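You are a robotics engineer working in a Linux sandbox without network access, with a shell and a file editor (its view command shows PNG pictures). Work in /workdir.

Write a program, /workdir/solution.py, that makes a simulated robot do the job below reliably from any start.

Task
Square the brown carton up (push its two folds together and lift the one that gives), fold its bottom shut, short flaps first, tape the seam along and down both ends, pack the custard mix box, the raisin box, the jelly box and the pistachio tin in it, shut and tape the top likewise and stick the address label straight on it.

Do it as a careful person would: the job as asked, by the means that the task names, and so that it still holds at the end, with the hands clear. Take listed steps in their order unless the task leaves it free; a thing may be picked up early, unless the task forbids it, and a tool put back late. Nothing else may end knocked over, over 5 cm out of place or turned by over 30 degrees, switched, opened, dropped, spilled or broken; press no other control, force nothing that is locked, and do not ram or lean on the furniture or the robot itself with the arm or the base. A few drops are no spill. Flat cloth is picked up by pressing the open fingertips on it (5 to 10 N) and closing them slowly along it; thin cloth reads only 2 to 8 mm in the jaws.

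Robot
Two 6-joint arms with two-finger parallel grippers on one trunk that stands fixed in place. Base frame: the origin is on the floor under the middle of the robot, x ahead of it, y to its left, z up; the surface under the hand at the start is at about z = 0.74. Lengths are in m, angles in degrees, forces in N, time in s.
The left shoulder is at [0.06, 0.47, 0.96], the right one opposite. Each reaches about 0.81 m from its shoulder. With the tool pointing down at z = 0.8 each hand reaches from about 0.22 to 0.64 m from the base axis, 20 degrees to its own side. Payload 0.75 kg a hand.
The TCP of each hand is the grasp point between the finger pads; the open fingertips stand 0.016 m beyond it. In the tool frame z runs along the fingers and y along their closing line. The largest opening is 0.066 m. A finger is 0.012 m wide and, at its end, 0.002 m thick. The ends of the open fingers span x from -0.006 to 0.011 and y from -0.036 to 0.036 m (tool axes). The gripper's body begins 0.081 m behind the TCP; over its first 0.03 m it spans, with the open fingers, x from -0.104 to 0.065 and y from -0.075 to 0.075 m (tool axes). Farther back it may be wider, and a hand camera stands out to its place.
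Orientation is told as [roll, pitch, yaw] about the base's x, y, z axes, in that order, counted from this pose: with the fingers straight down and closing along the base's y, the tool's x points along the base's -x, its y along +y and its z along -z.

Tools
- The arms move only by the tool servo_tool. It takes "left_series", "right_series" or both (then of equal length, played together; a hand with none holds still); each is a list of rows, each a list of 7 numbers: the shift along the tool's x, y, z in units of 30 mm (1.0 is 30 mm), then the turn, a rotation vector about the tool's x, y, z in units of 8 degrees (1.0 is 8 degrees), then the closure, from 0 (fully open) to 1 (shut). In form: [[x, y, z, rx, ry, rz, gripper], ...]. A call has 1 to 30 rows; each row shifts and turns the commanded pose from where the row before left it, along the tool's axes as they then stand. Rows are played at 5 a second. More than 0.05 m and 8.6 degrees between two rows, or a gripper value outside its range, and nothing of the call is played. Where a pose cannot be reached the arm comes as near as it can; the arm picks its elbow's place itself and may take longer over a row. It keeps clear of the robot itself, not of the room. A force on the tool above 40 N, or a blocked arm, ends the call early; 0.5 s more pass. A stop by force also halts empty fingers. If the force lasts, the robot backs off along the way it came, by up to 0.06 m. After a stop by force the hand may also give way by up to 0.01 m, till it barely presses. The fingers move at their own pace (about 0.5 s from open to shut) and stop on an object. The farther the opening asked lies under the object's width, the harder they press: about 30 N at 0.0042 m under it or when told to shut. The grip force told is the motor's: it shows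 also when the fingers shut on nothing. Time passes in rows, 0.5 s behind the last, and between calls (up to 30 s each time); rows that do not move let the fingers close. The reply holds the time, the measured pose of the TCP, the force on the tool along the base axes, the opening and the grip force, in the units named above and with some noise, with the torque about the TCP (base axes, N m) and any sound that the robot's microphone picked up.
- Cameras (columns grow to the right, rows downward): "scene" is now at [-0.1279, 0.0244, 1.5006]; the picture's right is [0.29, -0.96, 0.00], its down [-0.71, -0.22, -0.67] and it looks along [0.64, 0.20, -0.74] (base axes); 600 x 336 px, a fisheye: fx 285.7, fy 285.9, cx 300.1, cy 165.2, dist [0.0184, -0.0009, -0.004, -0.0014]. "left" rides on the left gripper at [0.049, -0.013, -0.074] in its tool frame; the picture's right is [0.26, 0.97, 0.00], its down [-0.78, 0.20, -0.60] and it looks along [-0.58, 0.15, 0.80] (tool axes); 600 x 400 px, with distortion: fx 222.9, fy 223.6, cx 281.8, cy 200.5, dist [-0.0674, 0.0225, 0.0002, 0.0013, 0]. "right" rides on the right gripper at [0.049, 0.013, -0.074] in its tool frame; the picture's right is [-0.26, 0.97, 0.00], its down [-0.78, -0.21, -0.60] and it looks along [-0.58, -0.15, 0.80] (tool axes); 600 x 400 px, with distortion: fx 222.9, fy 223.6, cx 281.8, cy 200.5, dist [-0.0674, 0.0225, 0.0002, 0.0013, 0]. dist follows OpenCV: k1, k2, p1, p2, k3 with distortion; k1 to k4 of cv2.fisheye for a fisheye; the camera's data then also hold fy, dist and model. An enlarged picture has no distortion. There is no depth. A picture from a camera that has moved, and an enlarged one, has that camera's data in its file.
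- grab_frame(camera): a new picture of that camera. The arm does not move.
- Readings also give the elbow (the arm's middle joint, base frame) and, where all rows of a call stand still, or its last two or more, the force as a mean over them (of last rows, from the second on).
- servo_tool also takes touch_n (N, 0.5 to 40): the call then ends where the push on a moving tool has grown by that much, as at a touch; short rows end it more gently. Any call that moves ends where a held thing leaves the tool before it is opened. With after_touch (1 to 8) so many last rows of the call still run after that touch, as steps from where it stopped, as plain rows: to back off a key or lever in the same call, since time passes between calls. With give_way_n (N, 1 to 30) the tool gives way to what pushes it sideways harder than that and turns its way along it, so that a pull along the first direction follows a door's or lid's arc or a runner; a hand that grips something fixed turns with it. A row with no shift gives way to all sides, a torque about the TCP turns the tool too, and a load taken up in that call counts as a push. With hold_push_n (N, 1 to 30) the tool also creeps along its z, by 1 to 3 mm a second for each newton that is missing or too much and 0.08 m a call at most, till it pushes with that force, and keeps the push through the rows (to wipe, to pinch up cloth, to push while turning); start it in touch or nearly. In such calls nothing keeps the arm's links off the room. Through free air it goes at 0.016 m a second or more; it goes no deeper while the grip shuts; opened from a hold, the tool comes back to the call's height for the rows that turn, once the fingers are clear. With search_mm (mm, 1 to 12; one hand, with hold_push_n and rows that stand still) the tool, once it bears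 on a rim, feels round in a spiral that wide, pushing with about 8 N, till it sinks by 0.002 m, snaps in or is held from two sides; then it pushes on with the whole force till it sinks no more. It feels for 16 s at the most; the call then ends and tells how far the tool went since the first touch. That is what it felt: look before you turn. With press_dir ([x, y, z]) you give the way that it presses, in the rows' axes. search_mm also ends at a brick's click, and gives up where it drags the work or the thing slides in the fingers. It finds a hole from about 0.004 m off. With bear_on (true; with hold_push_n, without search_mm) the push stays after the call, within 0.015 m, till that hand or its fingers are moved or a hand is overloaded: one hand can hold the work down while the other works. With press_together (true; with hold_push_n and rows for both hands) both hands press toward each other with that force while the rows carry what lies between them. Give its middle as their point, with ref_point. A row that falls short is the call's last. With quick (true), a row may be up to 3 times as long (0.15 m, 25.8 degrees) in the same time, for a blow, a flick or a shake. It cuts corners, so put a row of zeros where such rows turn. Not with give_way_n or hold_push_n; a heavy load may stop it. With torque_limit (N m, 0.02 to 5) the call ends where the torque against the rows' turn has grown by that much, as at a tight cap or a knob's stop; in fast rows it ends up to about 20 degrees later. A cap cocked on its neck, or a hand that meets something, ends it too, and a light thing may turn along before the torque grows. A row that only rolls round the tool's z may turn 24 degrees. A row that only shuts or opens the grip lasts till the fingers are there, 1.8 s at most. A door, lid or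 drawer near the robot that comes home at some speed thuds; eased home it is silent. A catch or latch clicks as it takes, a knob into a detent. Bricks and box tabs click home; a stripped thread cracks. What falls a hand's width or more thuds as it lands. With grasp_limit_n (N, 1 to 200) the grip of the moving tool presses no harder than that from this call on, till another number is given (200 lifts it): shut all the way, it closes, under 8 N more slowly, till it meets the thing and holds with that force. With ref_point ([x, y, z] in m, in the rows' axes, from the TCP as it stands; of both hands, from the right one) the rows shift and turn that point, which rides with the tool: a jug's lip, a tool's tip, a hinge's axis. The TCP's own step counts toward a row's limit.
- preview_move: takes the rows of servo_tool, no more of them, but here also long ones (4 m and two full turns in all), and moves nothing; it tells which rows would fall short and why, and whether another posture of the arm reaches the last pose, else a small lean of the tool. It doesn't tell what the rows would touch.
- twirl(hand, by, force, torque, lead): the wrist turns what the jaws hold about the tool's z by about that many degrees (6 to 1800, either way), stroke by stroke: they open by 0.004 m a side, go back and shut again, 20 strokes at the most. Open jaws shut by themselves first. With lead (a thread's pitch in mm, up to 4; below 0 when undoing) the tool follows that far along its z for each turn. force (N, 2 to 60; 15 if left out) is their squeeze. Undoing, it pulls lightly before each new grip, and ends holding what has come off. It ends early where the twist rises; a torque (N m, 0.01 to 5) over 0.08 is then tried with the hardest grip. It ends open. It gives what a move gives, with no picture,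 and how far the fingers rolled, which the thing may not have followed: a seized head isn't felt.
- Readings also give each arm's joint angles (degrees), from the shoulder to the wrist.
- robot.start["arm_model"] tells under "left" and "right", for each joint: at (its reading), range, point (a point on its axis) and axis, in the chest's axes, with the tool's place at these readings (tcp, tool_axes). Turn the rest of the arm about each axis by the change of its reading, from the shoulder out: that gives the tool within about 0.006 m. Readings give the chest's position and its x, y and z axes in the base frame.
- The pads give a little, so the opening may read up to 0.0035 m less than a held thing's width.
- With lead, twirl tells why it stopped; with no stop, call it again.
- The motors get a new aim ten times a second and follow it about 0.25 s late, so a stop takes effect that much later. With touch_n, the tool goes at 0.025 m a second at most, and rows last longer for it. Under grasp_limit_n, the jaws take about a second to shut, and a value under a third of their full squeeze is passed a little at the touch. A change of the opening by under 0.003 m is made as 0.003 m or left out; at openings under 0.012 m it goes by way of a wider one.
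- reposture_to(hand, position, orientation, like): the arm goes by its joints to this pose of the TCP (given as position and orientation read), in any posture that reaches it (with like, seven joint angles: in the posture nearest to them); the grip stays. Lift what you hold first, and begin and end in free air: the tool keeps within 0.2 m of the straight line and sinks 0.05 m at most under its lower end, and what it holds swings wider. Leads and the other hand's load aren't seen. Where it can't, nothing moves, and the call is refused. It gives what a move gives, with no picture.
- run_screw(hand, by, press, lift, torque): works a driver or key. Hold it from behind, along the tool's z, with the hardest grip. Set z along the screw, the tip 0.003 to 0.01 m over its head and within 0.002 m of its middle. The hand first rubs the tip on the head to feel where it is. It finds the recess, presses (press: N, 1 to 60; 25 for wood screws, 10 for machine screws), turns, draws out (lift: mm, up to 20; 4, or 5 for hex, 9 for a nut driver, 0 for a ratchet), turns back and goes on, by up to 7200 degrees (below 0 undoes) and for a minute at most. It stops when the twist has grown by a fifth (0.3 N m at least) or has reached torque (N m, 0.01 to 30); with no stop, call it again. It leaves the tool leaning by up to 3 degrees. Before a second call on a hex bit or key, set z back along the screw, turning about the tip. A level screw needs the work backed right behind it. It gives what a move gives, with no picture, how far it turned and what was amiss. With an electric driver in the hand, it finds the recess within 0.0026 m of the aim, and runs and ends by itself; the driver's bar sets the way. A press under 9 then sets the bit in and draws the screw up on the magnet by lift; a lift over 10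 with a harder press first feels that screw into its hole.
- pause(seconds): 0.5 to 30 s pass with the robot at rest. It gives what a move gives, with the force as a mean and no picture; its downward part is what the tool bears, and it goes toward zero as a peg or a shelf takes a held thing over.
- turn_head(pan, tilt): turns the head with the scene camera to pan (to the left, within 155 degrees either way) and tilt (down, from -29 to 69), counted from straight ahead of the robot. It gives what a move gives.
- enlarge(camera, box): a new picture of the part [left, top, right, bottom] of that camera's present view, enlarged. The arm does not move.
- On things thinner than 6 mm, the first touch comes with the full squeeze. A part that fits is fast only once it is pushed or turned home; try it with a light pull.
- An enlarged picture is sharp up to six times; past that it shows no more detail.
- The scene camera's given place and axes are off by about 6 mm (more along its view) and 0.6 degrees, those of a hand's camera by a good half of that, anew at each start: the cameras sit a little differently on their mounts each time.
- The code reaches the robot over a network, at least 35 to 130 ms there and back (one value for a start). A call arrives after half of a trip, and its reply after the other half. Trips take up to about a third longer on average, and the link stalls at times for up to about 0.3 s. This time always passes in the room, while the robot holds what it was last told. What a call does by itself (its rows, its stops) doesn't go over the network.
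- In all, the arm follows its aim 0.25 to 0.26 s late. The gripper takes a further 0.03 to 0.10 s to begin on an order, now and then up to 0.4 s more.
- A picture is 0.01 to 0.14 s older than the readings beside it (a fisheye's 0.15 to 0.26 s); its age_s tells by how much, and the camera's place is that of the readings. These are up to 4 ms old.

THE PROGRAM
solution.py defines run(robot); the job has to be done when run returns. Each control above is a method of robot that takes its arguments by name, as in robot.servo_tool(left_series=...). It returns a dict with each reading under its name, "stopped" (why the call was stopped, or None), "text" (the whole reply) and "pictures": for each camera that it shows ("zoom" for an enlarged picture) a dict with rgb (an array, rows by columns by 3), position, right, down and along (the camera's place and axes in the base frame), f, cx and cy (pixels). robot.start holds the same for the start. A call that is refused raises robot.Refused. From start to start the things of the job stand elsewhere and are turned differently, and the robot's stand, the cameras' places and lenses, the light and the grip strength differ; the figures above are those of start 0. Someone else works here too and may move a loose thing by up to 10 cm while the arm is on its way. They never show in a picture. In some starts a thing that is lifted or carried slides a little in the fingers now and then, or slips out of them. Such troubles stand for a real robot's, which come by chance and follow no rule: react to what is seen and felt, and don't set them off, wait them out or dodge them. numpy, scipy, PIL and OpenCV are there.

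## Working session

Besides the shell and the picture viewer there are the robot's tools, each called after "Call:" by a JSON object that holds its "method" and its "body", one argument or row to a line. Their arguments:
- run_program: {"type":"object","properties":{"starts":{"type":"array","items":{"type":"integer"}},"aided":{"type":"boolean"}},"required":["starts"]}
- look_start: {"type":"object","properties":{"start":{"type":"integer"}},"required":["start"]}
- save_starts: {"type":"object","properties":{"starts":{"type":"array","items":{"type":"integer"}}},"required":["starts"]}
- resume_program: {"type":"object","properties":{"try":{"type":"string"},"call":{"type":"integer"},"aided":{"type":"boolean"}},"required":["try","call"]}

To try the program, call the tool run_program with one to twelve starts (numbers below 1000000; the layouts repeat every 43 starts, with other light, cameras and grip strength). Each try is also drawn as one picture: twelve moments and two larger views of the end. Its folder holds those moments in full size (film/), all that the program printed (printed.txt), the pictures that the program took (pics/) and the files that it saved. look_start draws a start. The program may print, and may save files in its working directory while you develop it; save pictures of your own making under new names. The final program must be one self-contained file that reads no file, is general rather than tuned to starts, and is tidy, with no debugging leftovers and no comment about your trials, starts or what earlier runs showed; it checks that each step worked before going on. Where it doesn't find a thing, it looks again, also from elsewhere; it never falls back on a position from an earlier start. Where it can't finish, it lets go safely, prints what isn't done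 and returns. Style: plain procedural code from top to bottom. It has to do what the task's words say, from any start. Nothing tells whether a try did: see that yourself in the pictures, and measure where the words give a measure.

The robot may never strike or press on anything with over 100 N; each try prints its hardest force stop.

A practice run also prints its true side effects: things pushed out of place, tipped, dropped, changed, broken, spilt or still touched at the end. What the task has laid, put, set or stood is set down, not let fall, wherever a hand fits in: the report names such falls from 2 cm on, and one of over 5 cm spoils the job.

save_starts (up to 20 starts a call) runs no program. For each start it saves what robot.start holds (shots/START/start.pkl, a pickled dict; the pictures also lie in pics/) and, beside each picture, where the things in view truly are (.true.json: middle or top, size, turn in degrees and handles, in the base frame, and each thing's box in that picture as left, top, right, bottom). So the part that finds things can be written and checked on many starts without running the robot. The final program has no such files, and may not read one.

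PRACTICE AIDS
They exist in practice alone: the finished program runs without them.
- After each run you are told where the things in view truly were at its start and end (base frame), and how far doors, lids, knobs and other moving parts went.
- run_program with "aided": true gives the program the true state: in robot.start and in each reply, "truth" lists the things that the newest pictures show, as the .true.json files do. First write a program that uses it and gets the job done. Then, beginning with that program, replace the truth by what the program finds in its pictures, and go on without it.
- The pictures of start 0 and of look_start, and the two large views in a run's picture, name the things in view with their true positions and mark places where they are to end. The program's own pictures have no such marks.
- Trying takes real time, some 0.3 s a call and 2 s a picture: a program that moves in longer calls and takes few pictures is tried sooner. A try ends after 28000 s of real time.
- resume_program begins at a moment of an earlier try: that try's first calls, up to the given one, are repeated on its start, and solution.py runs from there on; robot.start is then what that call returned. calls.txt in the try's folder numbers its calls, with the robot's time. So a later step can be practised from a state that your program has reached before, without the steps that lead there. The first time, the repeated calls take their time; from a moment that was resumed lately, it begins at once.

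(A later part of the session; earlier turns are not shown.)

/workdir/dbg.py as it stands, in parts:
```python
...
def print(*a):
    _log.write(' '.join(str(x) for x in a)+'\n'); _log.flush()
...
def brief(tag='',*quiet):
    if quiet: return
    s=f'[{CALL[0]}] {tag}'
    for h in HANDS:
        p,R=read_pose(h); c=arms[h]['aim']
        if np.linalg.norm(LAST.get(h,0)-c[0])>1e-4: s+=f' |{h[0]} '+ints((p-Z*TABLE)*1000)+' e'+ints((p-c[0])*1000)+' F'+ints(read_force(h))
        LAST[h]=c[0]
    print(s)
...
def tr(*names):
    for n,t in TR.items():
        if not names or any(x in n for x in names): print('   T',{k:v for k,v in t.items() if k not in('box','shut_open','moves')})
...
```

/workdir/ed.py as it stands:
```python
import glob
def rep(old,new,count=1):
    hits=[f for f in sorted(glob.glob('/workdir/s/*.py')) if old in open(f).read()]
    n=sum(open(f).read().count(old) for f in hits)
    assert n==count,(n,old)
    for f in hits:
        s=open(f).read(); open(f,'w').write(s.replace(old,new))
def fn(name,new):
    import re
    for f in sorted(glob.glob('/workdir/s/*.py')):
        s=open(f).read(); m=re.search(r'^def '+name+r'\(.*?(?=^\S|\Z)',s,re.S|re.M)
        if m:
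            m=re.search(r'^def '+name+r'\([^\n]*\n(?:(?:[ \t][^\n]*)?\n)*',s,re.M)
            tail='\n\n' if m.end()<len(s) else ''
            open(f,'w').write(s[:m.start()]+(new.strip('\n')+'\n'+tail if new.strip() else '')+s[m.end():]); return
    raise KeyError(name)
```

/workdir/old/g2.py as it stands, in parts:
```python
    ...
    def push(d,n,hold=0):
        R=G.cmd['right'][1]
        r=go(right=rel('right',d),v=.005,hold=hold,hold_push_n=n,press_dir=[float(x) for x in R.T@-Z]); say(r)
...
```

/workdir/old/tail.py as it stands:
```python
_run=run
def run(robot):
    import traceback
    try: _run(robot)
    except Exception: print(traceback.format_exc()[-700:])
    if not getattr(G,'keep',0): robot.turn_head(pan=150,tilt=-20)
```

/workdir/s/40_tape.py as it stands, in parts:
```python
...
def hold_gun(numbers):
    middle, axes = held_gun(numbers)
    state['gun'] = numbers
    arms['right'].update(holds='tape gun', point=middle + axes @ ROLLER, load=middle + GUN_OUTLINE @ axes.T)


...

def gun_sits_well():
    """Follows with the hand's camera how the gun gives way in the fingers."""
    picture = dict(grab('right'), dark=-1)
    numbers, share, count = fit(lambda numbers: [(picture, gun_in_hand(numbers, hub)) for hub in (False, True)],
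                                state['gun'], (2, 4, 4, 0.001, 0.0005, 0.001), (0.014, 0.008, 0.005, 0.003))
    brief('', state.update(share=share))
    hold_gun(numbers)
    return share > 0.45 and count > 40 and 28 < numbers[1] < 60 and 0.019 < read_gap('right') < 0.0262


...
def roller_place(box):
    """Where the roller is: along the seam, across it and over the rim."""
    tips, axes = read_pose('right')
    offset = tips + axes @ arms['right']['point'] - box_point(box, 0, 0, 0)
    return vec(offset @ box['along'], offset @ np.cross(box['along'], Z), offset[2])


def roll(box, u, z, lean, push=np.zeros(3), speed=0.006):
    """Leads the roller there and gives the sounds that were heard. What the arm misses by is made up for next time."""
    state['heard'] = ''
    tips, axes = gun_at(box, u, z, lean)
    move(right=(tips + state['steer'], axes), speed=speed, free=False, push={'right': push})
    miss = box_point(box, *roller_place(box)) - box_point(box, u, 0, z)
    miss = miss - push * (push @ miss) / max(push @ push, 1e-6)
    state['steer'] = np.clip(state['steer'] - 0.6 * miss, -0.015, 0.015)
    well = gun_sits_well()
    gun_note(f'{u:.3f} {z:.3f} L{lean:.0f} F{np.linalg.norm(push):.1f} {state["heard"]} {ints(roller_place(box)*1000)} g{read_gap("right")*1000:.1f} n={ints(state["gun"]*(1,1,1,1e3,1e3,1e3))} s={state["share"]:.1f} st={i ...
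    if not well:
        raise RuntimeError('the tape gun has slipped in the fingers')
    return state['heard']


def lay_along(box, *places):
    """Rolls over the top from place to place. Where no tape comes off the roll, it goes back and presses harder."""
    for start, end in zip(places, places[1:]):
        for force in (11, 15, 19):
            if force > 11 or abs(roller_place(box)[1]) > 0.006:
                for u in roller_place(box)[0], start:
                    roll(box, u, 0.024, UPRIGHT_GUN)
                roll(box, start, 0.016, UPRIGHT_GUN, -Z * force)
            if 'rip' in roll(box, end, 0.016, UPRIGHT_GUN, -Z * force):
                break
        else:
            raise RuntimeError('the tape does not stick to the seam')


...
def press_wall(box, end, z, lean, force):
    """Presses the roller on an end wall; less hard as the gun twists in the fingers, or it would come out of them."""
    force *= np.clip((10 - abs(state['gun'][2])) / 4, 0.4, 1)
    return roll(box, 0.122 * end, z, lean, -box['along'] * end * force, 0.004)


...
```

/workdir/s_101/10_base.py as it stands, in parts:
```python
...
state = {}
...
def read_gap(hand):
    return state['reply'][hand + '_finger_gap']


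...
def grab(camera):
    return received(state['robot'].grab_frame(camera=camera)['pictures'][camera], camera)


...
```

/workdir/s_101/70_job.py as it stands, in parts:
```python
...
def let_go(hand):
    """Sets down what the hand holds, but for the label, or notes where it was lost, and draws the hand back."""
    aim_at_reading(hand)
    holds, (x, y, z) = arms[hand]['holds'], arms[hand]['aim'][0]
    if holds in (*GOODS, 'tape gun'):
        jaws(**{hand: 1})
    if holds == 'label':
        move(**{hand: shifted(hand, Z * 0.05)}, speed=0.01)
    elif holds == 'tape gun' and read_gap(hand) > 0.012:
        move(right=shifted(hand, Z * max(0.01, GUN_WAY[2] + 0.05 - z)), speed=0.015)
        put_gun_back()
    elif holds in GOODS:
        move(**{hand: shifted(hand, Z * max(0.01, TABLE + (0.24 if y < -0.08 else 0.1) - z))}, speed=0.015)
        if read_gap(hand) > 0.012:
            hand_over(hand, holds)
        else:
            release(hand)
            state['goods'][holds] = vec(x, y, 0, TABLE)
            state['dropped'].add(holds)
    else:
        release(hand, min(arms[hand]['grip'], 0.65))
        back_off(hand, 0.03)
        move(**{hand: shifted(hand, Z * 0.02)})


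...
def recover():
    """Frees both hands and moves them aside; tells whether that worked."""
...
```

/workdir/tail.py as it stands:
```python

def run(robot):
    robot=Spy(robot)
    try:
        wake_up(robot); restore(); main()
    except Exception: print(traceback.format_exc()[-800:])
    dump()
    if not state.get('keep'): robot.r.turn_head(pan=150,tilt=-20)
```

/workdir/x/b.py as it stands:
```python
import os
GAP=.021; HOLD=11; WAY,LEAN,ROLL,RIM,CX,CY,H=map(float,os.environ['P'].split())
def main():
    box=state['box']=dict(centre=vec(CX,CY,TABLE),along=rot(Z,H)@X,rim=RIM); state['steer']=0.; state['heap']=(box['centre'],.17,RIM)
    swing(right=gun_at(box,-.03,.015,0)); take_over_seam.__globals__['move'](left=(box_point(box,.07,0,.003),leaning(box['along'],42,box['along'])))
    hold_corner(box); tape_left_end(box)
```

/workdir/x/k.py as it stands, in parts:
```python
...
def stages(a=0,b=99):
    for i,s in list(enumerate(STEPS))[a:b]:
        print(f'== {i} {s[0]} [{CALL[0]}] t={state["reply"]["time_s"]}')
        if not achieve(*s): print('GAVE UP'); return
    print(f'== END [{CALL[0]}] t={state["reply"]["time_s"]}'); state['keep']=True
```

```bash
cd /workdir && cat > /tmp/e.py <<'EOF'
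from ed import *
rep('''def gun_sits_well():
    """Follows with the hand's camera how the gun gives way in the fingers."""''','''def gun_sits_well(play=0.0):
    """Follows with the hand's camera how the gun gives way in the fingers; a tilt within the play is left to right itself."""''')
rep('''    brief('', state.update(share=share))
    hold_gun(numbers)
''','''    brief('', state.update(share=share))
    numbers[1] += np.clip(state['gun'][1] - numbers[1], -play, play)
    hold_gun(numbers)
''')
rep('''    well = gun_sits_well()
''','''    well = gun_sits_well(1.5 * (push[2] < 0))
''')
rep('28 < numbers[1] < 60','24 < numbers[1] < 60')
rep('abs(roller_place(box)[1]) > 0.006','abs(roller_place(box)[1]) > 0.0055')
rep('(10 - abs(state[\'gun\'][2])) / 4, 0.4, 1)','(10.5 - abs(state[\'gun\'][2])) / 4, 0.5, 1)')
rep("elif holds == 'tape gun' and read_gap(hand) > 0.012:","elif holds == 'tape gun' and read_gap(hand) > 0.008:")
EOF
PYTHONPATH=.:$PYTHONPATH python3 /tmp/e.py; grep -n "gun \|hang" runs/101_start2/log.txt | cut -c1-150 | head -20; ./b.py k,q 101_start2 771
```

```text
94:[206] gun 0.022 13.7 |l 340,-151,191 e-2,-1,7 F-1,-1,23 |r 478,-805,7 e-2,1,-3 F-2,2,3
95:[209] gun 0.0217 32.3 |r 477,-807,161 e-3,-2,-4 F1,-1,-8
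98:[214] hang true=-211,-21,32 dR=-1,-1,0 c=377,-214
157:[326] gun 0.022 12.3 |l 333,-153,191 e0,0,7 F-1,3,24 |r 487,-802,9 e1,2,-1 F-4,3,1
158:[329] gun 0.0217 32.8 |r 485,-805,163 e-1,-1,-2 F1,0,-7
161:[334] hang true=-216,-8,31 dR=-2,0,0 c=365,-212
321:[688] gun 0.022 12.0 |l 338,-150,116 e-1,0,6 F-2,6,26 |r 486,-808,7 e-1,0,-3 F-1,1,2
322:[691] gun 0.0217 32.6 |r 485,-807,162 e-2,0,-3 F2,-2,-7
325:[696] hang true=-213,-18,30 dR=0,-1,0 c=365,-211
364:[767] gun 0.022 12.0 |l 339,-149,116 e1,0,6 F-1,2,25 |r 488,-801,7 e-2,2,-3 F0,0,3
365:[770] gun 0.0217 32.8 |r 491,-802,165 e1,1,0 F0,2,-7
368:[775] hang true=-212,-15,28 dR=2,0,0 c=365,-211
405:[842] gun 0.022 12.9 |l 340,-149,116 e1,0,6 F-3,7,27 |r 495,-803,9 e-2,0,-1 F-3,2,2
406:[845] gun 0.0217 32.8 |r 495,-801,163 e-2,2,-2 F1,-1,-7
409:[850] hang true=-213,-13,29 dR=0,-1,0 c=365,-211
449:[924] gun 0.022 13.1 |l 340,-149,116 e1,1,6 F-4,7,27 |r 385,-470,9 e-1,1,-1 F1,-2,4
450:[927] gun 0.0217 32.2 |r 384,-472,162 e-2,-1,-3 F0,0,-8
453:[932] hang true=-212,-10,30 dR=-1,-1,0 c=365,-211
resume 101_start2 771
```

Call:
{"method": "resume_program", "body": {
  "try": "101_start2",
  "call": 771,
  "aided": true
}}

```text
start 2: the program ran to its end; ended at 1544 s after 90 calls; force stops 0; side effects: kit board was pushed out of place; picture: runs/106_start2/film.png
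truly, at the start (base frame, m): custard mix box middle [0.329, -0.092, 0.771], turned -97.0 degrees; brown carton inside top [0.38, -0.312, 0.818], turned -97.0 degrees; raisin box middle [0.436, -0.116, 0.765], turned -97.0 degrees; jelly box middle [0.457, 0.002, 0.764], turned -13.0 degrees; pistachio tin middle [0.351, 0.031, 0.771], turned -100.0 degrees; address label middle [0.648, -0.159, 0.815], turned -89.0 degrees; brown carton back bottom flap middle [0.317, -0.455, 0.751], turned to 0.0 degrees (shut 90.0, open 0.0); brown carton front bottom flap middle [0.336, -0.306, 0.742], turned to 0.0 degrees (shut 90.0, open 0.0); brown carton left bottom flap middle [0.344, -0.277, 0.748], turned to 0.0 degrees (shut 90.0, open 0.0); brown carton back wall middle [0.408, -0.466, 0.751], turned to 178.0 degrees (shut 90.0, open 0.0); brown carton left wall middle [0.43, -0.288, 0.748], turned to 2.0 degrees (shut 90.0, open 0.0); brown carton back top flap middle [0.498, -0.478, 0.751], turned to 0.0 degrees (shut 90.0, open 0.0); brown carton left top flap middle [0.517, -0.299, 0.748], turned to 0.0 degrees (shut 90.0, open 0.0); brown carton front top flap middle [0.517, -0.329, 0.742], turned to 0.0 degrees (shut 90.0, open 0.0)
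truly, at the end (base frame, m): brown carton middle [0.434, -0.176, 0.795], turned -62.0 degrees; address label middle [0.648, -0.159, 0.815], turned -89.0 degrees; red tape gun middle [0.526, -0.766, 0.769], turned 25.0 degrees; brown carton right wall middle [0.416, -0.307, 0.795], turned to 89.6 degrees (shut 90.0, open 0.0); brown carton right top flap middle [0.398, -0.273, 0.844], turned to 89.9 degrees (shut 90.0, open 0.0); brown carton back top flap middle [0.332, -0.231, 0.848], turned to 90.2 degrees (shut 90.0, open 0.0); brown carton back wall middle [0.299, -0.249, 0.795], turned to 90.4 degrees (shut 90.0, open 0.0)
truly, parts that move: brown carton back bottom flap turns from 90 (shut) to 0 (open) degrees: 0 at the start, -11.8 to 90.3 on the way, 90 at the end; brown carton front bottom flap turns from 90 (shut) to 0 (open) degrees: 0 at the start, -1.9 to 90.3 on the way, 90 at the end; brown carton left bottom flap turns from 90 (shut) to 0 (open) degrees: 0 at the start, 0 to 98.6 on the way, 89.7 at the end; brown carton back wall turns from 90 (shut) to 0 (open) degrees: 178 at the start, 45 to 178 on the way, 90.4 at the end; brown carton left wall turns from 90 (shut) to 0 (open) degrees: 2 at the start, 2 to 135 on the way, 89.6 at the end; brown carton back top flap turns from 90 (shut) to 0 (open) degrees: 0 at the start, -51.1 to 90.4 on the way, 90.2 at the end; brown carton left top flap turns from 90 (shut) to 0 (open) degrees: 0 at the start, -12 to 105.5 on the way, 89.9 at the end; brown carton front top flap turns from 90 (shut) to 0 (open) degrees: 0 at the start, -27.6 to 90.3 on the way, 90.2 at the end
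```

```bash
cd /workdir && cat runs/106_*/log.txt | cut -c1-150 | head -80
```

```text
[4] seen 1 scene 107,43852 [-0.  0.  0. -0.] 0.00 0
[4] seen 2 right 107,43852 [-0.  0.  0. -0.] 0.00 0
[5] hang true=-209,-19,30 dR=0,1,0 c=366,-212
[8] -0.128 -0.040 L-55 F0.0  -129,-1,-41 g21.7 n=1,42,0,2,0,-4 s=0.7 st=0,-1,1 true=-127,0,-43 dR=-1,1,0 c=366,-212
[10] -0.122 -0.038 L-55 F5.5 rip -122,-1,-39 g22.0 n=1,42,1,3,0,-5 s=0.7 st=0,-1,0 true=-120,-3,-42 dR=-2,0,0 c=366,-212
[12] -0.122 -0.040 L-55 F5.5  -122,-1,-40 g22.0 n=1,42,1,3,1,-5 s=0.7 st=0,-1,0 true=-120,-1,-41 dR=-1,0,0 c=366,-212
[14] -0.122 -0.032 L-55 F5.5  -122,-2,-36 g22.0 n=0,42,2,3,0,-5 s=0.8 st=0,0,1 true=-120,1,-38 dR=0,1,0 c=366,-212
[16] -0.122 -0.022 L-55 F5.5 rip -122,0,-26 g22.0 n=1,42,3,3,1,-5 s=0.8 st=0,1,1 true=-121,-2,-29 dR=-1,-1,0 c=366,-212
[18] -0.122 -0.012 L-55 F5.5 rip -122,0,-13 g22.0 n=1,42,3,3,1,-5 s=0.8 st=0,1,2 true=-120,-1,-15 dR=0,0,0 c=366,-212
[20] -0.122 -0.003 L-55 F5.5  -122,0,-4 g22.0 n=1,42,3,3,1,-5 s=0.8 st=0,1,2 true=-121,-1,-7 dR=0,0,0 c=366,-212
[22] -0.126 0.004 L-50 F0.0  -123,1,6 g22.0 n=0,42,3,3,1,-5 s=0.8 st=-1,0,1 true=-123,1,4 dR=0,0,0 c=366,-212
[24] -0.118 0.024 L-25 F0.0  -113,5,29 g22.0 n=1,43,2,2,0,-5 s=0.8 st=-2,0,-1 true=-112,2,27 dR=-2,0,0 c=366,-212
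[26] -0.100 0.025 L9 F0.0  -88,-5,24 g21.7 n=0,43,0,3,0,-4 s=0.8 st=-6,3,0 true=-89,-5,22 dR=-1,1,0 c=366,-212
[28] -0.100 0.025 L9 F0.0  -97,0,25 g21.7 n=1,43,0,2,0,-4 s=0.8 st=-8,3,0 true=-97,-3,23 dR=-2,0,0 c=366,-212
[30] -0.100 0.016 L9 F11.0 rip -97,-1,16 g21.7 n=1,43,-1,2,-1,-4 s=0.8 st=-8,4,0 true=-99,-6,15 dR=-2,-1,0 c=366,-212
[32] -0.065 0.016 L9 F11.0 rip -75,-2,15 g21.7 n=1,43,-1,2,-1,-4 s=0.8 st=-3,5,0 true=-75,-6,15 dR=-1,0,0 c=366,-212
[34] -0.030 0.016 L9 F11.0 rip -37,1,15 g21.7 n=1,43,-1,2,-1,-4 s=0.8 st=1,5,0 true=-37,-5,15 dR=-1,0,0 c=366,-212
[40] 0.005 0.016 L9 F11.0 rip, rip 4,-1,15 g21.7 n=1,43,-1,2,-1,-4 s=0.8 st=2,5,0 true=3,-5,15 dR=-1,0,0 c=366,-212
[42] 0.040 0.016 L9 F11.0 rip 39,0,15 g21.7 n=1,43,-1,2,0,-4 s=0.8 st=3,6,0 true=38,-8,15 dR=-2,-1,0 c=366,-212
[44] 0.075 0.016 L9 F11.0 rip 72,2,15 g21.7 n=1,43,-1,2,0,-4 s=0.8 st=4,4,0 true=70,-6,15 dR=-3,-1,0 c=366,-212
[46] 0.098 0.016 L9 F11.0 rip 98,0,14 g21.7 n=1,42,-1,2,0,-4 s=0.8 st=4,4,0 true=97,-6,15 dR=-1,-1,0 c=366,-212
[48] 0.100 0.024 L9 F0.0  112,-10,21 g21.7 n=1,41,-1,2,0,-4 s=0.8 st=-3,7,2 true=109,-11,21 dR=-1,1,0 c=366,-212
[50] 0.122 0.018 L45 F0.0  124,4,11 g21.7 n=1,43,1,2,-1,-4 s=0.6 st=-6,7,7 true=127,-1,11 dR=-1,-1,-1 c=366,-212
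[52] 0.129 -0.002 L69 F0.0  127,4,-9 g21.7 n=2,43,0,2,-1,-5 s=0.6 st=-6,6,11 true=130,-3,-9 dR=-1,-2,-1 c=366,-212
[54] 0.129 -0.002 L69 F0.0  128,2,-4 g21.7 n=2,43,0,1,-1,-5 s=0.6 st=-5,5,12 true=131,-8,-4 dR=-2,-2,-1 c=366,-212
[56] 0.122 -0.002 L69 F5.5 rip 118,0,-8 g22.0 n=1,43,-1,1,-1,-5 s=0.6 st=-5,6,14 true=122,-10,-10 dR=-1,-2,-2 c=366,-212
[58] 0.122 -0.004 L69 F5.5  118,-1,-8 g22.0 n=1,43,-2,1,-1,-5 s=0.7 st=-5,6,15 true=121,-8,-10 dR=-1,-1,-2 c=366,-212
[60] 0.122 -0.013 L69 F5.5  118,-2,-15 g22.0 n=2,43,-3,1,-1,-5 s=0.6 st=-5,7,15 true=121,-10,-15 dR=-2,-2,-1 c=366,-212
[62] 0.122 -0.022 L69 F5.5 rip 117,-5,-25 g22.4 n=2,41,-4,1,-1,-5 s=0.7 st=-5,7,15 true=122,-15,-27 dR=-2,-3,-2 c=366,-212
[64] 0.122 -0.031 L69 F5.5  118,-7,-33 g22.7 n=3,39,-5,1,-2,-5 s=0.7 st=-5,8,15 true=122,-17,-34 dR=-2,-2,-1 c=366,-212
[66] 0.122 -0.040 L69 F5.5  119,-11,-45 g23.1 n=4,35,-7,1,-2,-6 s=0.7 st=-5,8,15 true=122,-18,-45 dR=-1,-2,-1 c=366,-212
[68] 0.122 -0.041 L56 F4.3  120,-7,-40 g23.1 n=5,33,-8,1,-2,-6 s=0.6 st=-5,9,13 true=122,-12,-40 dR=0,-1,-1 c=366,-212
[70] 0.122 -0.041 L46 F2.9 snap 126,-8,-39 g23.1 n=5,31,-9,1,-2,-6 s=0.7 st=-5,10,11 true=126,-10,-39 dR=0,0,0 c=366,-212
[75] lay down n=2,43,0,2,-1,-4 s=0.9 true=-172,31,140 dR=-2,-1,0 c=366,-212
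[85] seen 3 scene 371,-212 [117.5  -1.6] 0.81 152
  tape 0.4 [1.2 1.2 1.1 1.1 1.2 1.2 1.2 1.2 1.2 1.2 1.2 1.2 1.2 1.2]
  tape 0.45 [0.7 0.7 0.7 0.7 0.7]
  tape 0.51 [0.9 1.  0.9 1.  1. ]
True
```

```bash
cd /workdir && grep -n "" runs/101_start45/log.txt | sed -n '88,125p' | cut -c1-170; cat runs/102_start45/log.txt | cut -c1-170 | head; ls x; cat x/a.py x/k.py
```

```text
88:[187] 52 l=88 r=88 f=59 b=57 w=89.7 c=377,-211,917 -57 |l 314,-175,206 e0,1,-1 F-1,-5,11 |r 384,-218,221 e0,-5,-1 F7,3,7
89:[188] l=88 r=88 f=58 b=61 w=89.8 c=378,-211,917 -57 |l 314,-174,206 e0,1,-1 F-1,-3,4 |r 383,-218,213 e-1,-5,-2 F6,2,6
90:[190] l=88 r=88 f=54 b=60 w=89.9 c=377,-210,916 -58 |l 279,-83,225 e0,1,0 F3,-5,-2
91:[191] l=90 r=90 f=90 b=90 w=89.9 c=379,-209,916 -58 |r 385,-216,184 e2,-3,1 F0,-1,24
92:[199] seen 19 scene 380,-209 [121.5  -2.3] 0.77 134
93:[201] seen 20 right 511,-773 [23.1] 0.82 96
94:  lies [-0.4  0. ] 0.7 76
95:[206] gun 0.022 13.2 |l 342,-149,190 e-2,0,6 F-1,0,25 |r 479,-803,7 e-1,1,-3 F2,-2,6
96:[209] gun 0.0217 32.8 |r 478,-806,163 e-3,-2,-2 F0,-1,-7
97:[214] seen 21 scene 54,43713 [ 0.  0. -0. -0.] 0.63 130
98:[214] seen 22 right 54,43713 [ 0.  0. -0. -0.] 0.63 130
99:[214] hang true=-211,-23,30 dR=-2,-1,0 c=377,-210
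100:[216] -0.124 -0.044  -124,-1,-47 g21.7 true=-122,-7,-47 dR=-1,-1,-1 c=377,-210
101:[217] -0.122 -0.044 rip -121,-1,-45 g22.0 true=-120,-3,-48 dR=0,0,1 c=376,-211
102:[218] -0.122 -0.022 rip -119,-4,-24 g22.0 true=-121,-6,-34 dR=0,0,3 c=376,-211
103:[219] -0.124 -0.022  -120,-1,-22 g22.0 true=-122,-4,-31 dR=-1,-1,3 c=376,-211
104:[220] -0.122 -0.022  -119,0,-23 g22.0 true=-120,-3,-30 dR=0,-1,2 c=376,-211
105:[221] -0.122 0 rip -119,0,-3 g22.0 true=-121,-4,-14 dR=-1,-1,3 c=376,-211
106:[222] -0.124 0  -122,0,-1 g22.0 true=-123,-5,-9 dR=-1,-1,2 c=376,-211
107:[223] -0.122 0  -118,-1,-3 g22.0 true=-120,-3,-13 dR=0,-1,3 c=376,-211
108:[224] -0.118 0.016 rip -105,3,21 g22.0 true=-109,-2,12 dR=-1,-1,3 c=376,-211
109:[225] -0.1 0.026  -92,-2,25 g22.0 true=-97,-3,20 dR=1,0,2 c=376,-211
110:[226] -0.096 0.024 rip -77,4,33 g27.0 true=-15,-2,18 dR=12,-7,-13 c=376,-211
111:[227] -0.096 0.015  -70,7,36 g27.0 true=-11,7,16 dR=15,-6,-13 c=377,-210
112:[228] -0.062 0.015 rip -39,6,38 g27.4 true=20,7,16 dR=16,-7,-14 c=377,-210
113:[229] -0.03 0.015 rip -8,3,38 g27.4 true=54,-3,18 dR=12,-8,-14 c=377,-210
114:[234] 0.01 0.015  21,8,47 g27.4 true=77,6,15 dR=14,-7,-14 c=378,-209
115:[235] 0.01 0.022 rip 26,2,49 g27.0 true=76,7,15 dR=16,-6,-13 c=374,-212
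116:[236] -0.03 0.022 rip -8,-3,41 g26.6 true=46,1,15 dR=16,-6,-12 c=375,-212
117:[237] -0.03 0.015  -13,0,37 g28.1 true=50,-1,17 dR=15,-7,-14 c=377,-210
118:[238] 0.01 0.015  26,4,41 g30.4 true=90,11,15 dR=23,-8,-16 c=379,-209
119:[239] 0.01 0.022 rip 35,-1,45 g27.4 true=90,0,15 dR=18,-8,-13 c=375,-212
120:[240] -0.03 0.022 rip, rip -10,-4,38 g27.4 true=47,-4,15 dR=18,-7,-13 c=376,-211
121:[241] -0.03 0.015  -11,-4,27 g31.5 true=61,-8,16 dR=20,-9,-17 c=380,-208
122:[242] 0.01 0.015  47,-6,20 g33.4 true=126,-13,6 dR=20,-11,-19 c=379,-209
123:[243] 0.01 0.022  53,-5,23 g31.5 true=123,-11,3 dR=22,-11,-17 c=376,-211
124:[244] -0.03 0.022  -15,3,35 g27.0 true=45,-18,18 dR=13,-11,-14 c=376,-211
125:[245] -0.03 0.015  -12,-7,20 g31.5 true=68,-33,20 dR=14,-15,-18 c=375,-212
[1] -0.096 0.024 snap, rip, snap -89,2,28 g11.0 true=-90,-167,6 dR=14,-30,5 c=376,-211
   T {'name': 'red tape gun', 'centre': [0.37, -0.404, 1.046], 'size': [0.307, 0.125, 0.058], 'yaw': -164.0, 'tilt': 59, 'foot_top_z': [0.891, 1.202], 'handles': [[0.411,
[5] -0.096 0.015  -88,-13,-2 g11.0 true=-93,-203,2 dR=-5,-34,-1 c=376,-211
   T {'name': 'red tape gun', 'centre': [0.36, -0.401, 1.029], 'size': [0.307, 0.125, 0.058], 'yaw': -154.0, 'tilt': 54, 'foot_top_z': [0.88, 1.177], 'handles': [[0.401, 
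a.py
b.py
c.py
d.py
g.py
h.py
k.py
p.py
q.py
track.py
v.py
def main(): stages()
def where(): return '<'.join(f'{f.name}:{f.lineno}' for f in traceback.extract_tb(__import__('sys').exc_info()[2])[::-1][:5])
def inbox(n):
    t=TR[n]; c,u,a=truebox(); o=vec(*t['centre'])-c; return f"IN {n[:4]} uvz={ints(vec(o@u,o@a,o[2])*1000)} yaw={wrap(t['yaw']-heading(u),180):.0f} tilt={t.get('tilt')}"
def lab():
    t=TR['address label']; c,u,a=truebox(); o=vec(*t['centre'])-c
    return f"LAB uvz={ints(vec(o@u,o@a,o[2])*1000)} yaw={wrap(t['yaw']-heading(u),90):.0f} tilt={t.get('tilt')} z={t['foot_top_z']} c={ints(c[:2]*1000)}"
def stages(a=0,b=99):
    for i,s in list(enumerate(STEPS))[a:b]:
        print(f'== {i} {s[0]} [{CALL[0]}] t={state["reply"]["time_s"]}')
        if not achieve(*s): print('GAVE UP'); return
    print(f'== END [{CALL[0]}] t={state["reply"]["time_s"]}'); state['keep']=True
```

```bash
cd /workdir && cat > x/q.py <<'EOF'
def main():
    print(recover(), state['gun_home'], state['places']['tape gun'])
    grab('scene'); tr('tape gun')
    stages(3,4)
EOF
./b.py k,q 101_start45 226; sed -n 1,400p s/20_vision.py | head -270
```

```text
resume 101_start45 226
# ---------------------------------------------------------------- seeing
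# A shape is a list of (colour, corners) pairs, each a convex solid.

HUES = {'brown': (67, 13, 0.24), 'yellow': (82, 9, 0.6), 'red': (36, 12, 0.45), 'orange': (67, 12, 0.62),
        'green': (150, 32, 0.16), 'purple': (-31, 35, 0.14)}
TURNS = np.arange(-42, 43, 6)


def in_view(picture, points):
    height, width = picture['rgb'].shape[:2]
    pixels = project(picture, points)
    offset = points - picture['position']
    ahead = offset @ picture['along'] > 0.25 * np.linalg.norm(offset, axis=-1)
    return pixels, ahead & (pixels > 0).all(-1) & (pixels < (width - 1, height - 1)).all(-1)


def sample(image, pixels):
    flat = pixels.reshape(-1, 2)
    return ndimage.map_coordinates(image, [flat[:, 1], flat[:, 0]], order=1, cval=np.nan).reshape(pixels.shape[:-1])


def table_colour(picture):
    grid = np.stack(np.meshgrid(np.arange(0.22, 0.62, 0.01), np.arange(-0.55, 0.45, 0.01), [TABLE]), -1).reshape(-1, 3)
    pixels, seen = in_view(picture, grid)
    if seen.sum() < 40:
        return vec(215, 182, 146)
    colours = picture['rgb'][pixels[seen, 1].astype(int), pixels[seen, 0].astype(int)].astype(float)
    return np.median(colours[colours.min(1) >= 0.8 * np.percentile(colours.min(1), 95)], 0)


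def develop(picture, white=None):
    """Adds hue, saturation and brightness, all counted from the colour of the table."""
    picture = dict(picture, white=table_colour(picture) if white is None else white)
    light = cv2.GaussianBlur(picture['rgb'].astype(np.float32), (0, 0), 0.7) / picture['white'].astype(np.float32)
    red, green, blue = np.moveaxis(np.log(light + 0.04), -1, 0)
    a, b = (red - green) / 2 ** 0.5, (red + green - 2 * blue) / 6 ** 0.5
    picture.update(hue=np.degrees(np.arctan2(b, a)), saturation=np.hypot(a, b), value=light.max(-1), pale=light.min(-1))
    return picture


def likeness(picture, colour):
    """How much each pixel looks like that colour, 0 to 1."""
    if colour == 'white':
        return np.clip(picture['pale'] / 0.3 - 1, 0, 1) * np.clip(2 - picture['saturation'] / 0.11, 0, 1)
    if colour == 'edge':
        slope = ndimage.gaussian_gradient_magnitude(np.log(picture['value'] + 0.03), 1.2)
        return np.clip(slope / 0.012 - 0.25, 0, 1) * np.clip(2 - ndimage.maximum_filter(picture['saturation'], 7) / 0.15, 0, 1)
    if colour not in picture:
        hue, spread, strength = HUES[colour]
        picture[colour] = (np.clip(2 - np.abs(wrap(picture['hue'] - hue)) / spread * 1.2, 0, 1)
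                           * np.clip(picture['saturation'] / strength * 1.3 - 0.55, 0, 1)
                           * np.clip(picture['value'] / 0.06 - 1, 0, 1))
        if colour == 'brown':
            picture[colour] *= np.clip((0.75 - picture['saturation']) / 0.1, 0, 1)
    return picture[colour]


def block(middle, along, size):
    """Corners of an upright block with its top's middle at that point."""
    return np.array([middle + along * size[0] * a + np.cross(along, Z) * size[1] * b - Z * size[2] * c
                     for a in (-0.5, 0.5) for b in (-0.5, 0.5) for c in (0, 1)])


def drum(middle, axis, radius, length):
    """Corners of a cylinder that reaches from that point against its axis."""
    spoke = unit(np.cross(axis, vec(0.6, 0.7, 0.4))) * radius
    ring = np.array([middle + spoke * cos(a) + np.cross(axis, spoke) * sin(a) for a in range(0, 360, 15)])
    return np.vstack([ring, ring - axis * length])


def contour(picture, shape, spacing):
    """Points along the shape's outline, as (solid, corner, next corner, share), with their outward normals."""
    hulls, found, normals = [], [], []
    for _, corners in shape:
        offset = corners - picture['position']
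        flat = np.stack([offset @ picture['right'], offset @ picture['down']], -1)
        flat = (flat / np.maximum(offset @ picture['along'], 0.01)[:, None] * picture['f']).astype(np.float32)
        hulls.append((flat, cv2.convexHull(flat, returnPoints=False)[:, 0]))
    for number, (flat, order) in enumerate(hulls):
        corners = shape[number][1]
        for i, j in zip(order, np.roll(order, -1)):
            count = min(40, max(1, int(np.linalg.norm(flat[j] - flat[i]) / spacing)))
            shares = (np.arange(count) + 0.5) / count
            points = corners[i] + shares[:, None] * (corners[j] - corners[i])
            pixels, seen = in_view(picture, points)
            way = project(picture, points + (corners[j] - corners[i]) * 0.01) - pixels
            normal = way[:, ::-1] * (1, -1) / (np.linalg.norm(way, axis=1, keepdims=True) + 1e-9)
            depths = (corners[[i, j]] - picture['position']) @ picture['along']
            for share, out, inside in zip(shares, normal, seen):
                k = share * depths[1] / (depths[0] + share * (depths[1] - depths[0]))
                spot = tuple(map(float, flat[i] + k * (flat[j] - flat[i]) + out * 2))
                if inside and not any(cv2.pointPolygonTest(other[hull], spot, False) > 0
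                                      for n, (other, hull) in enumerate(hulls) if n != number):
                    found.append((number, i, j, share))
                    normals.append(out)
    return found, np.array(normals).reshape(-1, 2)


def contour_points(shape, found):
    first = np.cumsum([0] + [len(corners) for _, corners in shape])
    corners = np.vstack([corners for _, corners in shape])
    number, i, j = np.array(found)[:, :3].astype(int).T
    share = np.array(found)[:, 3:]
    return corners[first[number] + i] * (1 - share) + corners[first[number] + j] * share


def match_edges(picture, shape, reach):
    """For each point of the outline, the nearby pixel where the shape's colour ends."""
    depth = np.linalg.norm(shape[0][1].mean(0) - picture['position'])
    found, normals = contour(picture, shape, max(2.5, 0.004 * picture['f'] / depth))
    if not found:
        return [], normals, normals, 0
    points = contour_points(shape, found)
    pixels = project(picture, points)
    scale = picture['f'] / np.linalg.norm(points - picture['position'], axis=1)
    reach = np.maximum(2.0, reach * scale)
    steps = np.arange(-np.ceil(reach.max()) - 4, np.ceil(reach.max()) + 4.1, 0.5)
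    lines = pixels[:, None] + normals[:, None] * steps[:, None]
    profiles = np.zeros(lines.shape[:2])
    for number, (colour, _) in enumerate(shape):
        mine = np.array([entry[0] == number for entry in found])
        profiles[mine] = sample(likeness(picture, colour), lines[mine])
    fall = -ndimage.gaussian_filter1d(profiles, 2.4, order=1, mode='nearest') * 6
    score = np.nan_to_num(fall) * (np.abs(steps) <= reach[:, None]) * (1 - 0.3 * np.abs(steps) / reach[:, None])
    best = np.clip(score.argmax(1), 1, len(steps) - 8)
    rows = np.arange(len(found))
    before, peak, after = (np.nan_to_num(fall[rows, best + k]) for k in (-1, 0, 1))
    offset = steps[best] + 0.25 * np.clip((after - before) / np.maximum(2 * peak - before - after, 1e-6), -1, 1)
    dark = picture.get('dark', 0.3)    # What is darker is taken for a robot arm in front of the shape.
    lit = sample(picture['value'], lines[rows, best + 7]) > dark
    hidden = ~(sample(picture['value'], pixels + normals * 3) > dark)
    if shape[0][0] == 'white':
        lit, hidden = True, ~(sample(picture['value'], pixels - normals * 3) > dark)
    good = (peak > 0.35) & lit
    return ([entry for entry, keep in zip(found, good) if keep], (normals / np.hypot(0.8, 0.0011 * scale)[:, None])[good],
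            (pixels + normals * offset[:, None])[good], int((good | ~hidden).sum()))


def fit(scene, guess, spread, reaches=(0.02, 0.012, 0.006, 0.004)):
    """Moves the numbers of a scene, a function that gives (picture, shape) pairs, till the outlines fit.

    Gives the numbers, and the share and the count of the outline's visible points that lie on an edge.
    """
    guess, spread = np.array(guess, float), np.array(spread, float)
    numbers, close, visible = guess, 0, 1
    for reach in reaches:
        matches = [match_edges(picture, shape, reach) for picture, shape in scene(numbers)]

        def misses(values):
            return np.concatenate([np.zeros(0)] + [
                ((project(picture, contour_points(shape, found)) - targets) * normals).sum(1)
                for (picture, shape), (found, normals, targets, _) in zip(scene(values), matches) if found])

        now = misses(numbers)
        slopes = np.column_stack([(misses(numbers + step * 0.01) - now) / 0.01 for step in np.diag(spread)])
        for _ in range(5):
            weights = 0.3 / (1 + (now / (reach * 200)) ** 2)
            step = np.linalg.solve(slopes.T @ (slopes * weights[:, None]) + np.eye(len(guess)),
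                                   slopes.T @ (now * weights) + (numbers - guess) / spread)
            numbers = numbers - step * spread
            now = misses(numbers)
        close, visible = int((np.abs(now) < 1.5).sum()), max(1, sum(match[3] for match in matches))
    return numbers, close / visible, close


def search(picture, shape_at, middle, reach, headings):
    """The places within reach where the shape's colours fill its outline best, one for each heading, best first."""
    eye, found = picture['position'], []
    corners = np.vstack([corners for _, corners in shape_at(vec(*middle[:2], headings[0]))])
    level, size = corners[:, 2].mean(), np.linalg.norm(corners[:, :2] - middle[:2], axis=1).max() * 1.7
    cell = max(size / 45, reach / 120)
    half, span = int(size / cell), int(reach / cell)
    marks = np.arange(-half - span, half + span + 1) * cell
    grid = np.stack(np.meshgrid(middle[0] + marks, middle[1] + marks, [level], indexing='ij'), -1)[:, :, 0]
    pixels, seen = in_view(picture, grid)
    within = (np.linalg.norm(grid[..., :2] - middle[:2], axis=-1) < reach) & (np.abs(grid[..., 0] - 0.42) < 0.23)
    plans = {}
    for angle in headings:
        masks, scores = {}, 0
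        for colour, corners in shape_at(vec(*middle[:2], angle)):
            cast = eye[:2] + (corners - eye)[:, :2] * (level - eye[2]) / (corners[:, 2:] - eye[2])
            cells = np.round((cast - middle[:2])[:, ::-1] / cell + half).astype(np.int32)
            cv2.fillConvexPoly(masks.setdefault(colour, np.zeros((2 * half + 1,) * 2, np.float32)), cv2.convexHull(cells), 1)
        for colour, mask in masks.items():
            if colour not in plans:
                plans[colour] = (np.nan_to_num(sample(likeness(picture, colour), pixels)) * seen).astype(np.float32)
            ring = cv2.dilate(mask, np.ones((9, 9))) - np.max(list(masks.values()), 0)
            ring = np.maximum(ring, 0)
            scores = scores + cv2.filter2D(plans[colour], -1, mask / mask.sum() - 0.7 * ring / ring.sum()) / len(masks)
        best = np.unravel_index(np.where(within, scores, -1).argmax(), scores.shape)
        found.append((scores[best], vec(*grid[best][:2], angle)))
    return sorted(found, key=lambda entry: -entry[0])


def spot(picture, shape_at, middle, reach, headings):
    """Where the shape roughly is in this picture, or None."""
    for _ in range(2):
        score, middle = search(picture, shape_at, middle, reach, headings)[0]
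        reach = min(reach, 0.05)
    return middle if score > 0.15 else None


def close_up(picture, shape):
    corners = np.vstack([corners for _, corners in shape])
    middle = (corners.min(0) + corners.max(0)) / 2
    return enlarge(picture, middle, np.linalg.norm(corners - middle, axis=1).max() + 0.03)


def measure(pictures, shape_at, guess, spread, reaches=(0.014, 0.008, 0.005, 0.003)):
    return fit(lambda numbers: [(picture, shape_at(numbers)) for picture in pictures], guess, spread, reaches)


def match(camera, shape_at, guess, spread, reach, headings):
    """The numbers of a shape, which begin with its place, from one new picture, and how well they fit."""
    picture = grab(camera)
    place = spot(picture, lambda place: shape_at(np.append(place, guess[3:])), guess, reach, headings)
    if place is None:
        return guess, 0
    guess = np.append(place, guess[3:])
    if camera == 'scene':
        picture = close_up(picture, shape_at(guess))
    numbers, share, count = measure([picture], shape_at, guess, spread)
    seen(picture, shape_at, numbers, share, count)
    return numbers, share * (count > 10)


def sight(camera, shape_at, guess, spread, reach, headings, least=0.4):
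    """As `match`, but only the numbers, and None if the shape isn't seen well."""
    numbers, share = match(camera, shape_at, guess, spread, reach, headings)
    return numbers if share > least else None


def find(what, shape_at, guess, spread=(0.01, 0.01, 5), reach=0.13, headings=None, least=0.4):
    """Looks with the head; if that fails, again with the arms aside, and then with a hand's camera."""
    headings = guess[2] + TURNS if headings is None else headings
    numbers = sight('scene', shape_at, guess, spread, reach, headings, least)
    if numbers is None:
        park(*[hand for hand in HANDS if not arms[hand]['holds']])
        numbers = sight('scene', shape_at, guess, spread, reach + 0.08, headings, least)
    for hand in HANDS[::1 if guess[1] > 0 else -1]:
        if numbers is None and not arms[hand]['holds']:
            point = vec(guess[0], guess[1], TABLE + 0.05)
            view = looking_at(hand, point, unit(shoulder(hand) - point + Z * 0.9), 0.4, point - shoulder(hand))
            if allowed(solve(hand, view)):
                swing(**{hand: view}, wait=3)
                numbers = sight(hand, shape_at, guess, spread, reach, headings, least + 0.2)
                park(hand)
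    if numbers is None:
        raise RuntimeError(f'the {what} is not to be seen')
    return numbers


def looking_at(hand, point, back, distance, side):
    """The pose whose camera looks at a point from the direction `back`, with the camera's side towards `side`."""
    camera, view = vec(0.049, -0.013 * SIDE[hand], -0.074 - TIP), vec(-0.58, 0.15 * SIDE[hand], 0.8)
    axes = tool_axes(-back, side) @ tool_axes(view, X).T
    return point + unit(back) * distance - axes @ camera, axes
```

```bash
cd /workdir && cat s/25_survey.py
```

```text
# ---------------------------------------------------------------- the things and the first survey
# A place on the table is (x, y, heading).

GOODS = {'custard mix box': ('yellow', (0.095, 0.052, 0.042)), 'pistachio tin': ('green', (0.055, 0.055, 0.043)),
         'jelly box': ('red', (0.078, 0.05, 0.028)), 'raisin box': ('purple', (0.072, 0.046, 0.03))}
BOARD, BOARD_SIZE = TABLE + 0.01, (0.24, 0.21)
PARKED = {'left': (vec(0.33, 0.5, 1.0), DOWN), 'right': (vec(0.3, -0.64, 1.0), DOWN)}


def park(*hands):
    swing(**{hand: PARKED[hand] for hand in hands})


def frame_at(place, height=TABLE):
    """Middle and lengthwise direction of a thing at that place."""
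    return vec(place[0], place[1], height), vec(cos(place[2]), sin(place[2]), 0)


def goods_size(name):
    """Length, width and height of a thing as it lies."""
    return vec(*GOODS[name][1])[[0, 2, 1] if name in state['on_side'] else [0, 1, 2]]


def goods_shape(name, place, foot):
    colour, size = GOODS[name][0], goods_size(name)
    top, along = frame_at(place, foot + size[2])
    lit = size - vec(0.0008, 0.0008, 0.002)
    return [(colour, drum(top, Z, lit[0] / 2 - 0.001, lit[2] - 0.001) if 'tin' in name else block(top, along, lit))]


def flat_shape(place):
    """The place is the middle between the two folds of the flat carton, and its heading points to the left one.

    A fourth number tells by what angle the tube has risen.
    """
    middle, along = frame_at(place)
    angle = place[3] if len(place) > 3 else 2
    back, up = 0.15 * cos(angle), 0.15 * sin(angle)
    panels = [(0.13, (-0.03, 0.004), (0.179, 0.004)), (0.127, (0.18 - back, 0.005 + up), (0.179, 0.005)),
              (0.13, (-0.032 - back, 0.006 + up), (0.18 - back, 0.007 + up)), (0.127, (-0.03, 0.002), (-0.032 - back, 0.002 + up))]
    return [('brown', np.array([middle + along * u + np.cross(along, Z) * v + Z * z for u, z in ends for v in (-half, half)]))
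            for half, *ends in panels[:len(place)]]


def board_shape(place):
    """The four edges of the board that the goods stand on."""
    middle, along = frame_at(place, BOARD - 0.002)
    return [('edge', block(middle + way * side * length / 2, np.cross(way, Z), (width, 0.006, 0.006)))
            for way, (length, width) in ((along, BOARD_SIZE), (np.cross(along, Z), BOARD_SIZE[::-1])) for side in (-1, 1)]


def gun_shape(middle, axes, hub=False):
    """The handle and the roll of tape, or only the red hub of that."""
    x, y, z = axes.T
    handle = np.array([middle + x * a + y * b + z * c
                       for a in (-0.1525, -0.0255) for b in (-0.0273, -0.0066) for c in (-0.014, 0.016)])
    colour, radius, width = ('red', 0.036, 0.0005) if hub else ('orange', 0.0525, 0.0485)
    return [(colour, drum(middle + x * 0.0364 + y * 0.0096 + z * 0.027, z, radius, width)), ('red', handle)]


def lying_gun(place):
    return gun_shape(vec(place[0], place[1], TABLE + 0.029), rot(Z, place[2]))


def survey_poses(hand, targets, count):
    """Poses that look at the targets from postures as unlike each other as may be."""
    options = []
    for target in targets:
        for bearing in range(0, 360, 45):
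            for rise in (45, 72):
                for roll in range(20, 360, 60):
                    pose = looking_at(hand, target, rot(Z, bearing) @ (X * cos(rise) + Z * sin(rise)), 0.28, rot(Z, roll) @ X)
                    q = solve(hand, pose)
                    if (allowed(q) and 28 < q[4] < 112 and 40 < q[2] < 135 and np.abs(q[[3, 5]]).max() < 130
                            and 0.22 < pose[0][0] < 0.52 and clears(hand, q)):
                        options.append((q * (2, 2, 2, 1, 1, 0.6), pose))
    chosen = [min(options, key=lambda option: option[0][3] ** 2 + option[0][5] ** 2)]
    while len(chosen) < count:
        chosen.append(max(options, key=lambda option: min(np.linalg.norm(option[0] - q) for q, _ in chosen)))
    return [pose for _, pose in sorted(chosen, key=lambda option: option[0][5])]


def shape_of(name, place):
    if name in GOODS:
        return goods_shape(name, place, BOARD)
    return flat_shape(place) if name == 'carton' else lying_gun(place)


def find_thing(name, near=None):
    """Place of a thing as it lies at the start, sought near its last place or over its part of the table."""
    region, reach, headings = {'carton': ((0.4, -0.15, 90), 0.3, range(0, 180, 6)),
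                               'tape gun': ((0.45, -0.52, 0), 0.3, range(0, 360, 10))
                               }.get(name, ((0.38, 0.2, 0), 0.33, range(0, 180, 10)))
    guess, reach = (vec(*region), reach) if near is None else (near, 0.13)
    return find(name, lambda place: shape_of(name, place), guess, reach=reach, headings=headings)


def calibrate(pictures, places):
    """Finds how the joints and the cameras stand off their readings, and with that the places of the things."""
    def unpack(numbers):
        return (dict(zip(HANDS, numbers[:12].reshape(2, 6))), dict(zip(HANDS + ('scene',), numbers[12:30].reshape(3, 6))),
                dict(zip(places, numbers[30:].reshape(-1, 3))))

    def scene(numbers):
        offsets, mounts, spots = unpack(numbers)
        shape = [solid for name, place in spots.items() for solid in shape_of(name, place)]
        return [(placed(p, mounts[p['camera']], offsets.get(p['camera'])), shape) for p in pictures]

    guess = np.concatenate([np.zeros(30)] + list(places.values()))
    spread = ([0.4, 0.4, 0.4, 1, 1.5, 3.5] * 2 + ([0.002] * 3 + [0.3] * 3) * 2 + [0.005] * 3 + [0.5] * 3
              + [0.01, 0.01, 5] * len(places))
    numbers, share, _ = fit(scene, guess, spread, (0.025, 0.02, 0.012, 0.008, 0.005, 0.004))
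    return unpack(numbers), share


def table_goes_on(start, way, width):
    """How far the table goes on from a point in that direction, seen over that width to either side."""
    picture, steps = grab('scene'), np.arange(0, 0.2, 0.002)
    grid = start + way * steps[:, None, None] + np.cross(Z, way) * np.arange(-width, width, 0.01)[:, None]
    bright = np.nanpercentile(sample(picture['pale'], project(picture, grid)), 80, axis=1) > 0.65
    return steps[max(np.cumprod(bright).sum() - 1, 0)]


def off_edge(place):
    """The place, moved ahead along the left arm's reach where the table stands far off."""
    return np.append(place[:2] + vec(1, 0.7) * np.clip(state['edge'] - 0.255, 0, 0.07), place[2:])


def survey():
    """Finds the things, and looks at them with both hands to learn where the hands truly are."""
    park(*HANDS)
    turn_head(-4, 52)
    state['edge'] = 0.4 - table_goes_on(vec(0.4, -0.1, TABLE), -X, 0.4)
    print('edge', state['edge'])
    places = {name: find_thing(name) for name in (*GOODS, 'carton', 'tape gun')}
    for _ in range(3):
        goods = vec(*np.mean([places[name][:2] for name in GOODS], 0), BOARD + 0.02)
        carton, gun = frame_at(places['carton'])[0], frame_at(places['tape gun'], TABLE + 0.03)[0]
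        pictures = []
        for hand, targets in (('left', [goods, (goods + carton) / 2]), ('right', [carton, gun, (goods + carton) / 2])):
            for pose in survey_poses(hand, targets, 7):
                swing(**{hand: pose}, wait=3)
                pictures.append(grab(hand))
            park(hand)
        whole = grab('scene')
        pictures += [enlarge(whole, goods, 0.19), enlarge(whole, carton, 0.24), enlarge(whole, gun, 0.19)]
        moved = [name for name in places if not lies_at(pictures[-3:], shape_of(name, places[name]))]
        places.update({name: find_thing(name, places[name]) for name in moved})
        if moved:
            continue
        (offsets, mounts, spots), share = calibrate(pictures, places)
        print('CAL', share, offsets, mounts)
        if share > 0.55:
            state.update(mounts=mounts, places=spots, goods={name: np.append(spots[name], BOARD) for name in GOODS})
            for hand in HANDS:
                arms[hand].update(offset=offsets[hand], joints=arms[hand]['joints'] + offsets[hand])
                arms[hand]['aim'] = chain(hand, arms[hand]['joints'])[0]
            return
    raise RuntimeError('the pictures of the hands and the head do not agree')


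def lies_at(pictures, shape, least=0.35):
    """Whether the pictures show the shape where it is thought to be."""
    shift, share, count = measure(pictures, lambda shift: [(colour, corners + vec(*shift, 0)) for colour, corners in shape],
                                  (0, 0), (0.005, 0.005), (0.006, 0.004))
    print('  lies', np.round(shift * 1000, 1), round(share, 2), count)
    return share > least and count > 10 and np.linalg.norm(shift) < 0.004
```

Call:
{"method": "resume_program", "body": {
  "try": "101_start45",
  "call": 226,
  "aided": true
}}

```text
start 45: the program ran to its end; ended at 1215 s after 511 calls; force stops 0; side effects: kit board was pushed out of place; picture: runs/107_start45/film.png
truly, at the start (base frame, m): custard mix box middle [0.329, -0.092, 0.771], turned -97.0 degrees; brown carton inside top [0.38, -0.312, 0.818], turned -97.0 degrees; raisin box middle [0.436, -0.116, 0.765], turned -97.0 degrees; jelly box middle [0.457, 0.002, 0.764], turned -13.0 degrees; pistachio tin middle [0.351, 0.031, 0.771], turned -100.0 degrees; address label middle [0.648, -0.159, 0.815], turned -89.0 degrees; brown carton back bottom flap middle [0.317, -0.455, 0.751], turned to 0.0 degrees (shut 90.0, open 0.0); brown carton back wall middle [0.408, -0.466, 0.751], turned to 178.0 degrees (shut 90.0, open 0.0); brown carton front bottom flap middle [0.336, -0.306, 0.742], turned to 0.0 degrees (shut 90.0, open 0.0); brown carton left bottom flap middle [0.344, -0.277, 0.748], turned to 0.0 degrees (shut 90.0, open 0.0); brown carton left wall middle [0.43, -0.288, 0.748], turned to 2.0 degrees (shut 90.0, open 0.0); brown carton back top flap middle [0.498, -0.478, 0.751], turned to 0.0 degrees (shut 90.0, open 0.0);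 brown carton front top flap middle [0.517, -0.329, 0.742], turned to 0.0 degrees (shut 90.0, open 0.0); brown carton left top flap middle [0.517, -0.299, 0.748], turned to 0.0 degrees (shut 90.0, open 0.0); goods board middle [0.397, -0.048, 0.745], turned -100.0 degrees
truly, at the end (base frame, m): brown carton middle [0.316, -0.253, 0.869], turned -58.0 degrees; custard mix box middle [0.364, 0.065, 0.771], turned -95.0 degrees; brown carton inside top [0.381, -0.212, 0.916], turned -58.0 degrees; raisin box middle [0.468, 0.042, 0.765], turned -97.0 degrees; jelly box middle [0.488, 0.158, 0.764], turned -12.0 degrees; pistachio tin middle [0.381, 0.185, 0.771], turned -98.0 degrees; address label middle [0.648, -0.159, 0.815], turned -89.0 degrees; brown carton right wall middle [0.438, -0.303, 0.869], turned to 89.5 degrees (shut 90.0, open 0.0); red tape gun middle [0.568, -0.764, 0.769], turned 22.0 degrees; brown carton right bottom flap middle [0.418, -0.27, 0.918], turned to 90.0 degrees (shut 90.0, open 0.0); brown carton front bottom flap middle [0.348, -0.233, 0.922], turned to 90.1 degrees (shut 90.0, open 0.0); brown carton right top flap middle [0.438, -0.303, 0.782], turned to 0.0 degrees (shut 90.0, open 0.0)
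truly, parts that move: brown carton back bottom flap turns from 90 (shut) to 0 (open) degrees: 0 at the start, -9.6 to 90.3 on the way, 90.3 at the end; brown carton back wall turns from 90 (shut) to 0 (open) degrees: 178 at the start, 45 to 178 on the way, 90.5 at the end; brown carton front bottom flap turns from 90 (shut) to 0 (open) degrees: 0 at the start, -2.3 to 90.3 on the way, 90.1 at the end; brown carton left bottom flap turns from 90 (shut) to 0 (open) degrees: 0 at the start, 0 to 97.4 on the way, 90 at the end; brown carton left wall turns from 90 (shut) to 0 (open) degrees: 2 at the start, 2 to 135 on the way, 89.5 at the end; brown carton back top flap turns from 90 (shut) to 0 (open) degrees: 0 at the start, 0 to 4.3 on the way, 2.1 at the end; brown carton front top flap turns from 90 (shut) to 0 (open) degrees: 0 at the start, -2 to 2.3 on the way, 0.7 at the end; brown carton left top flap turns from 90 (shut) to 0 (open) degrees: 0 at the start, 0 to 0 on the way, -0 at the end
```

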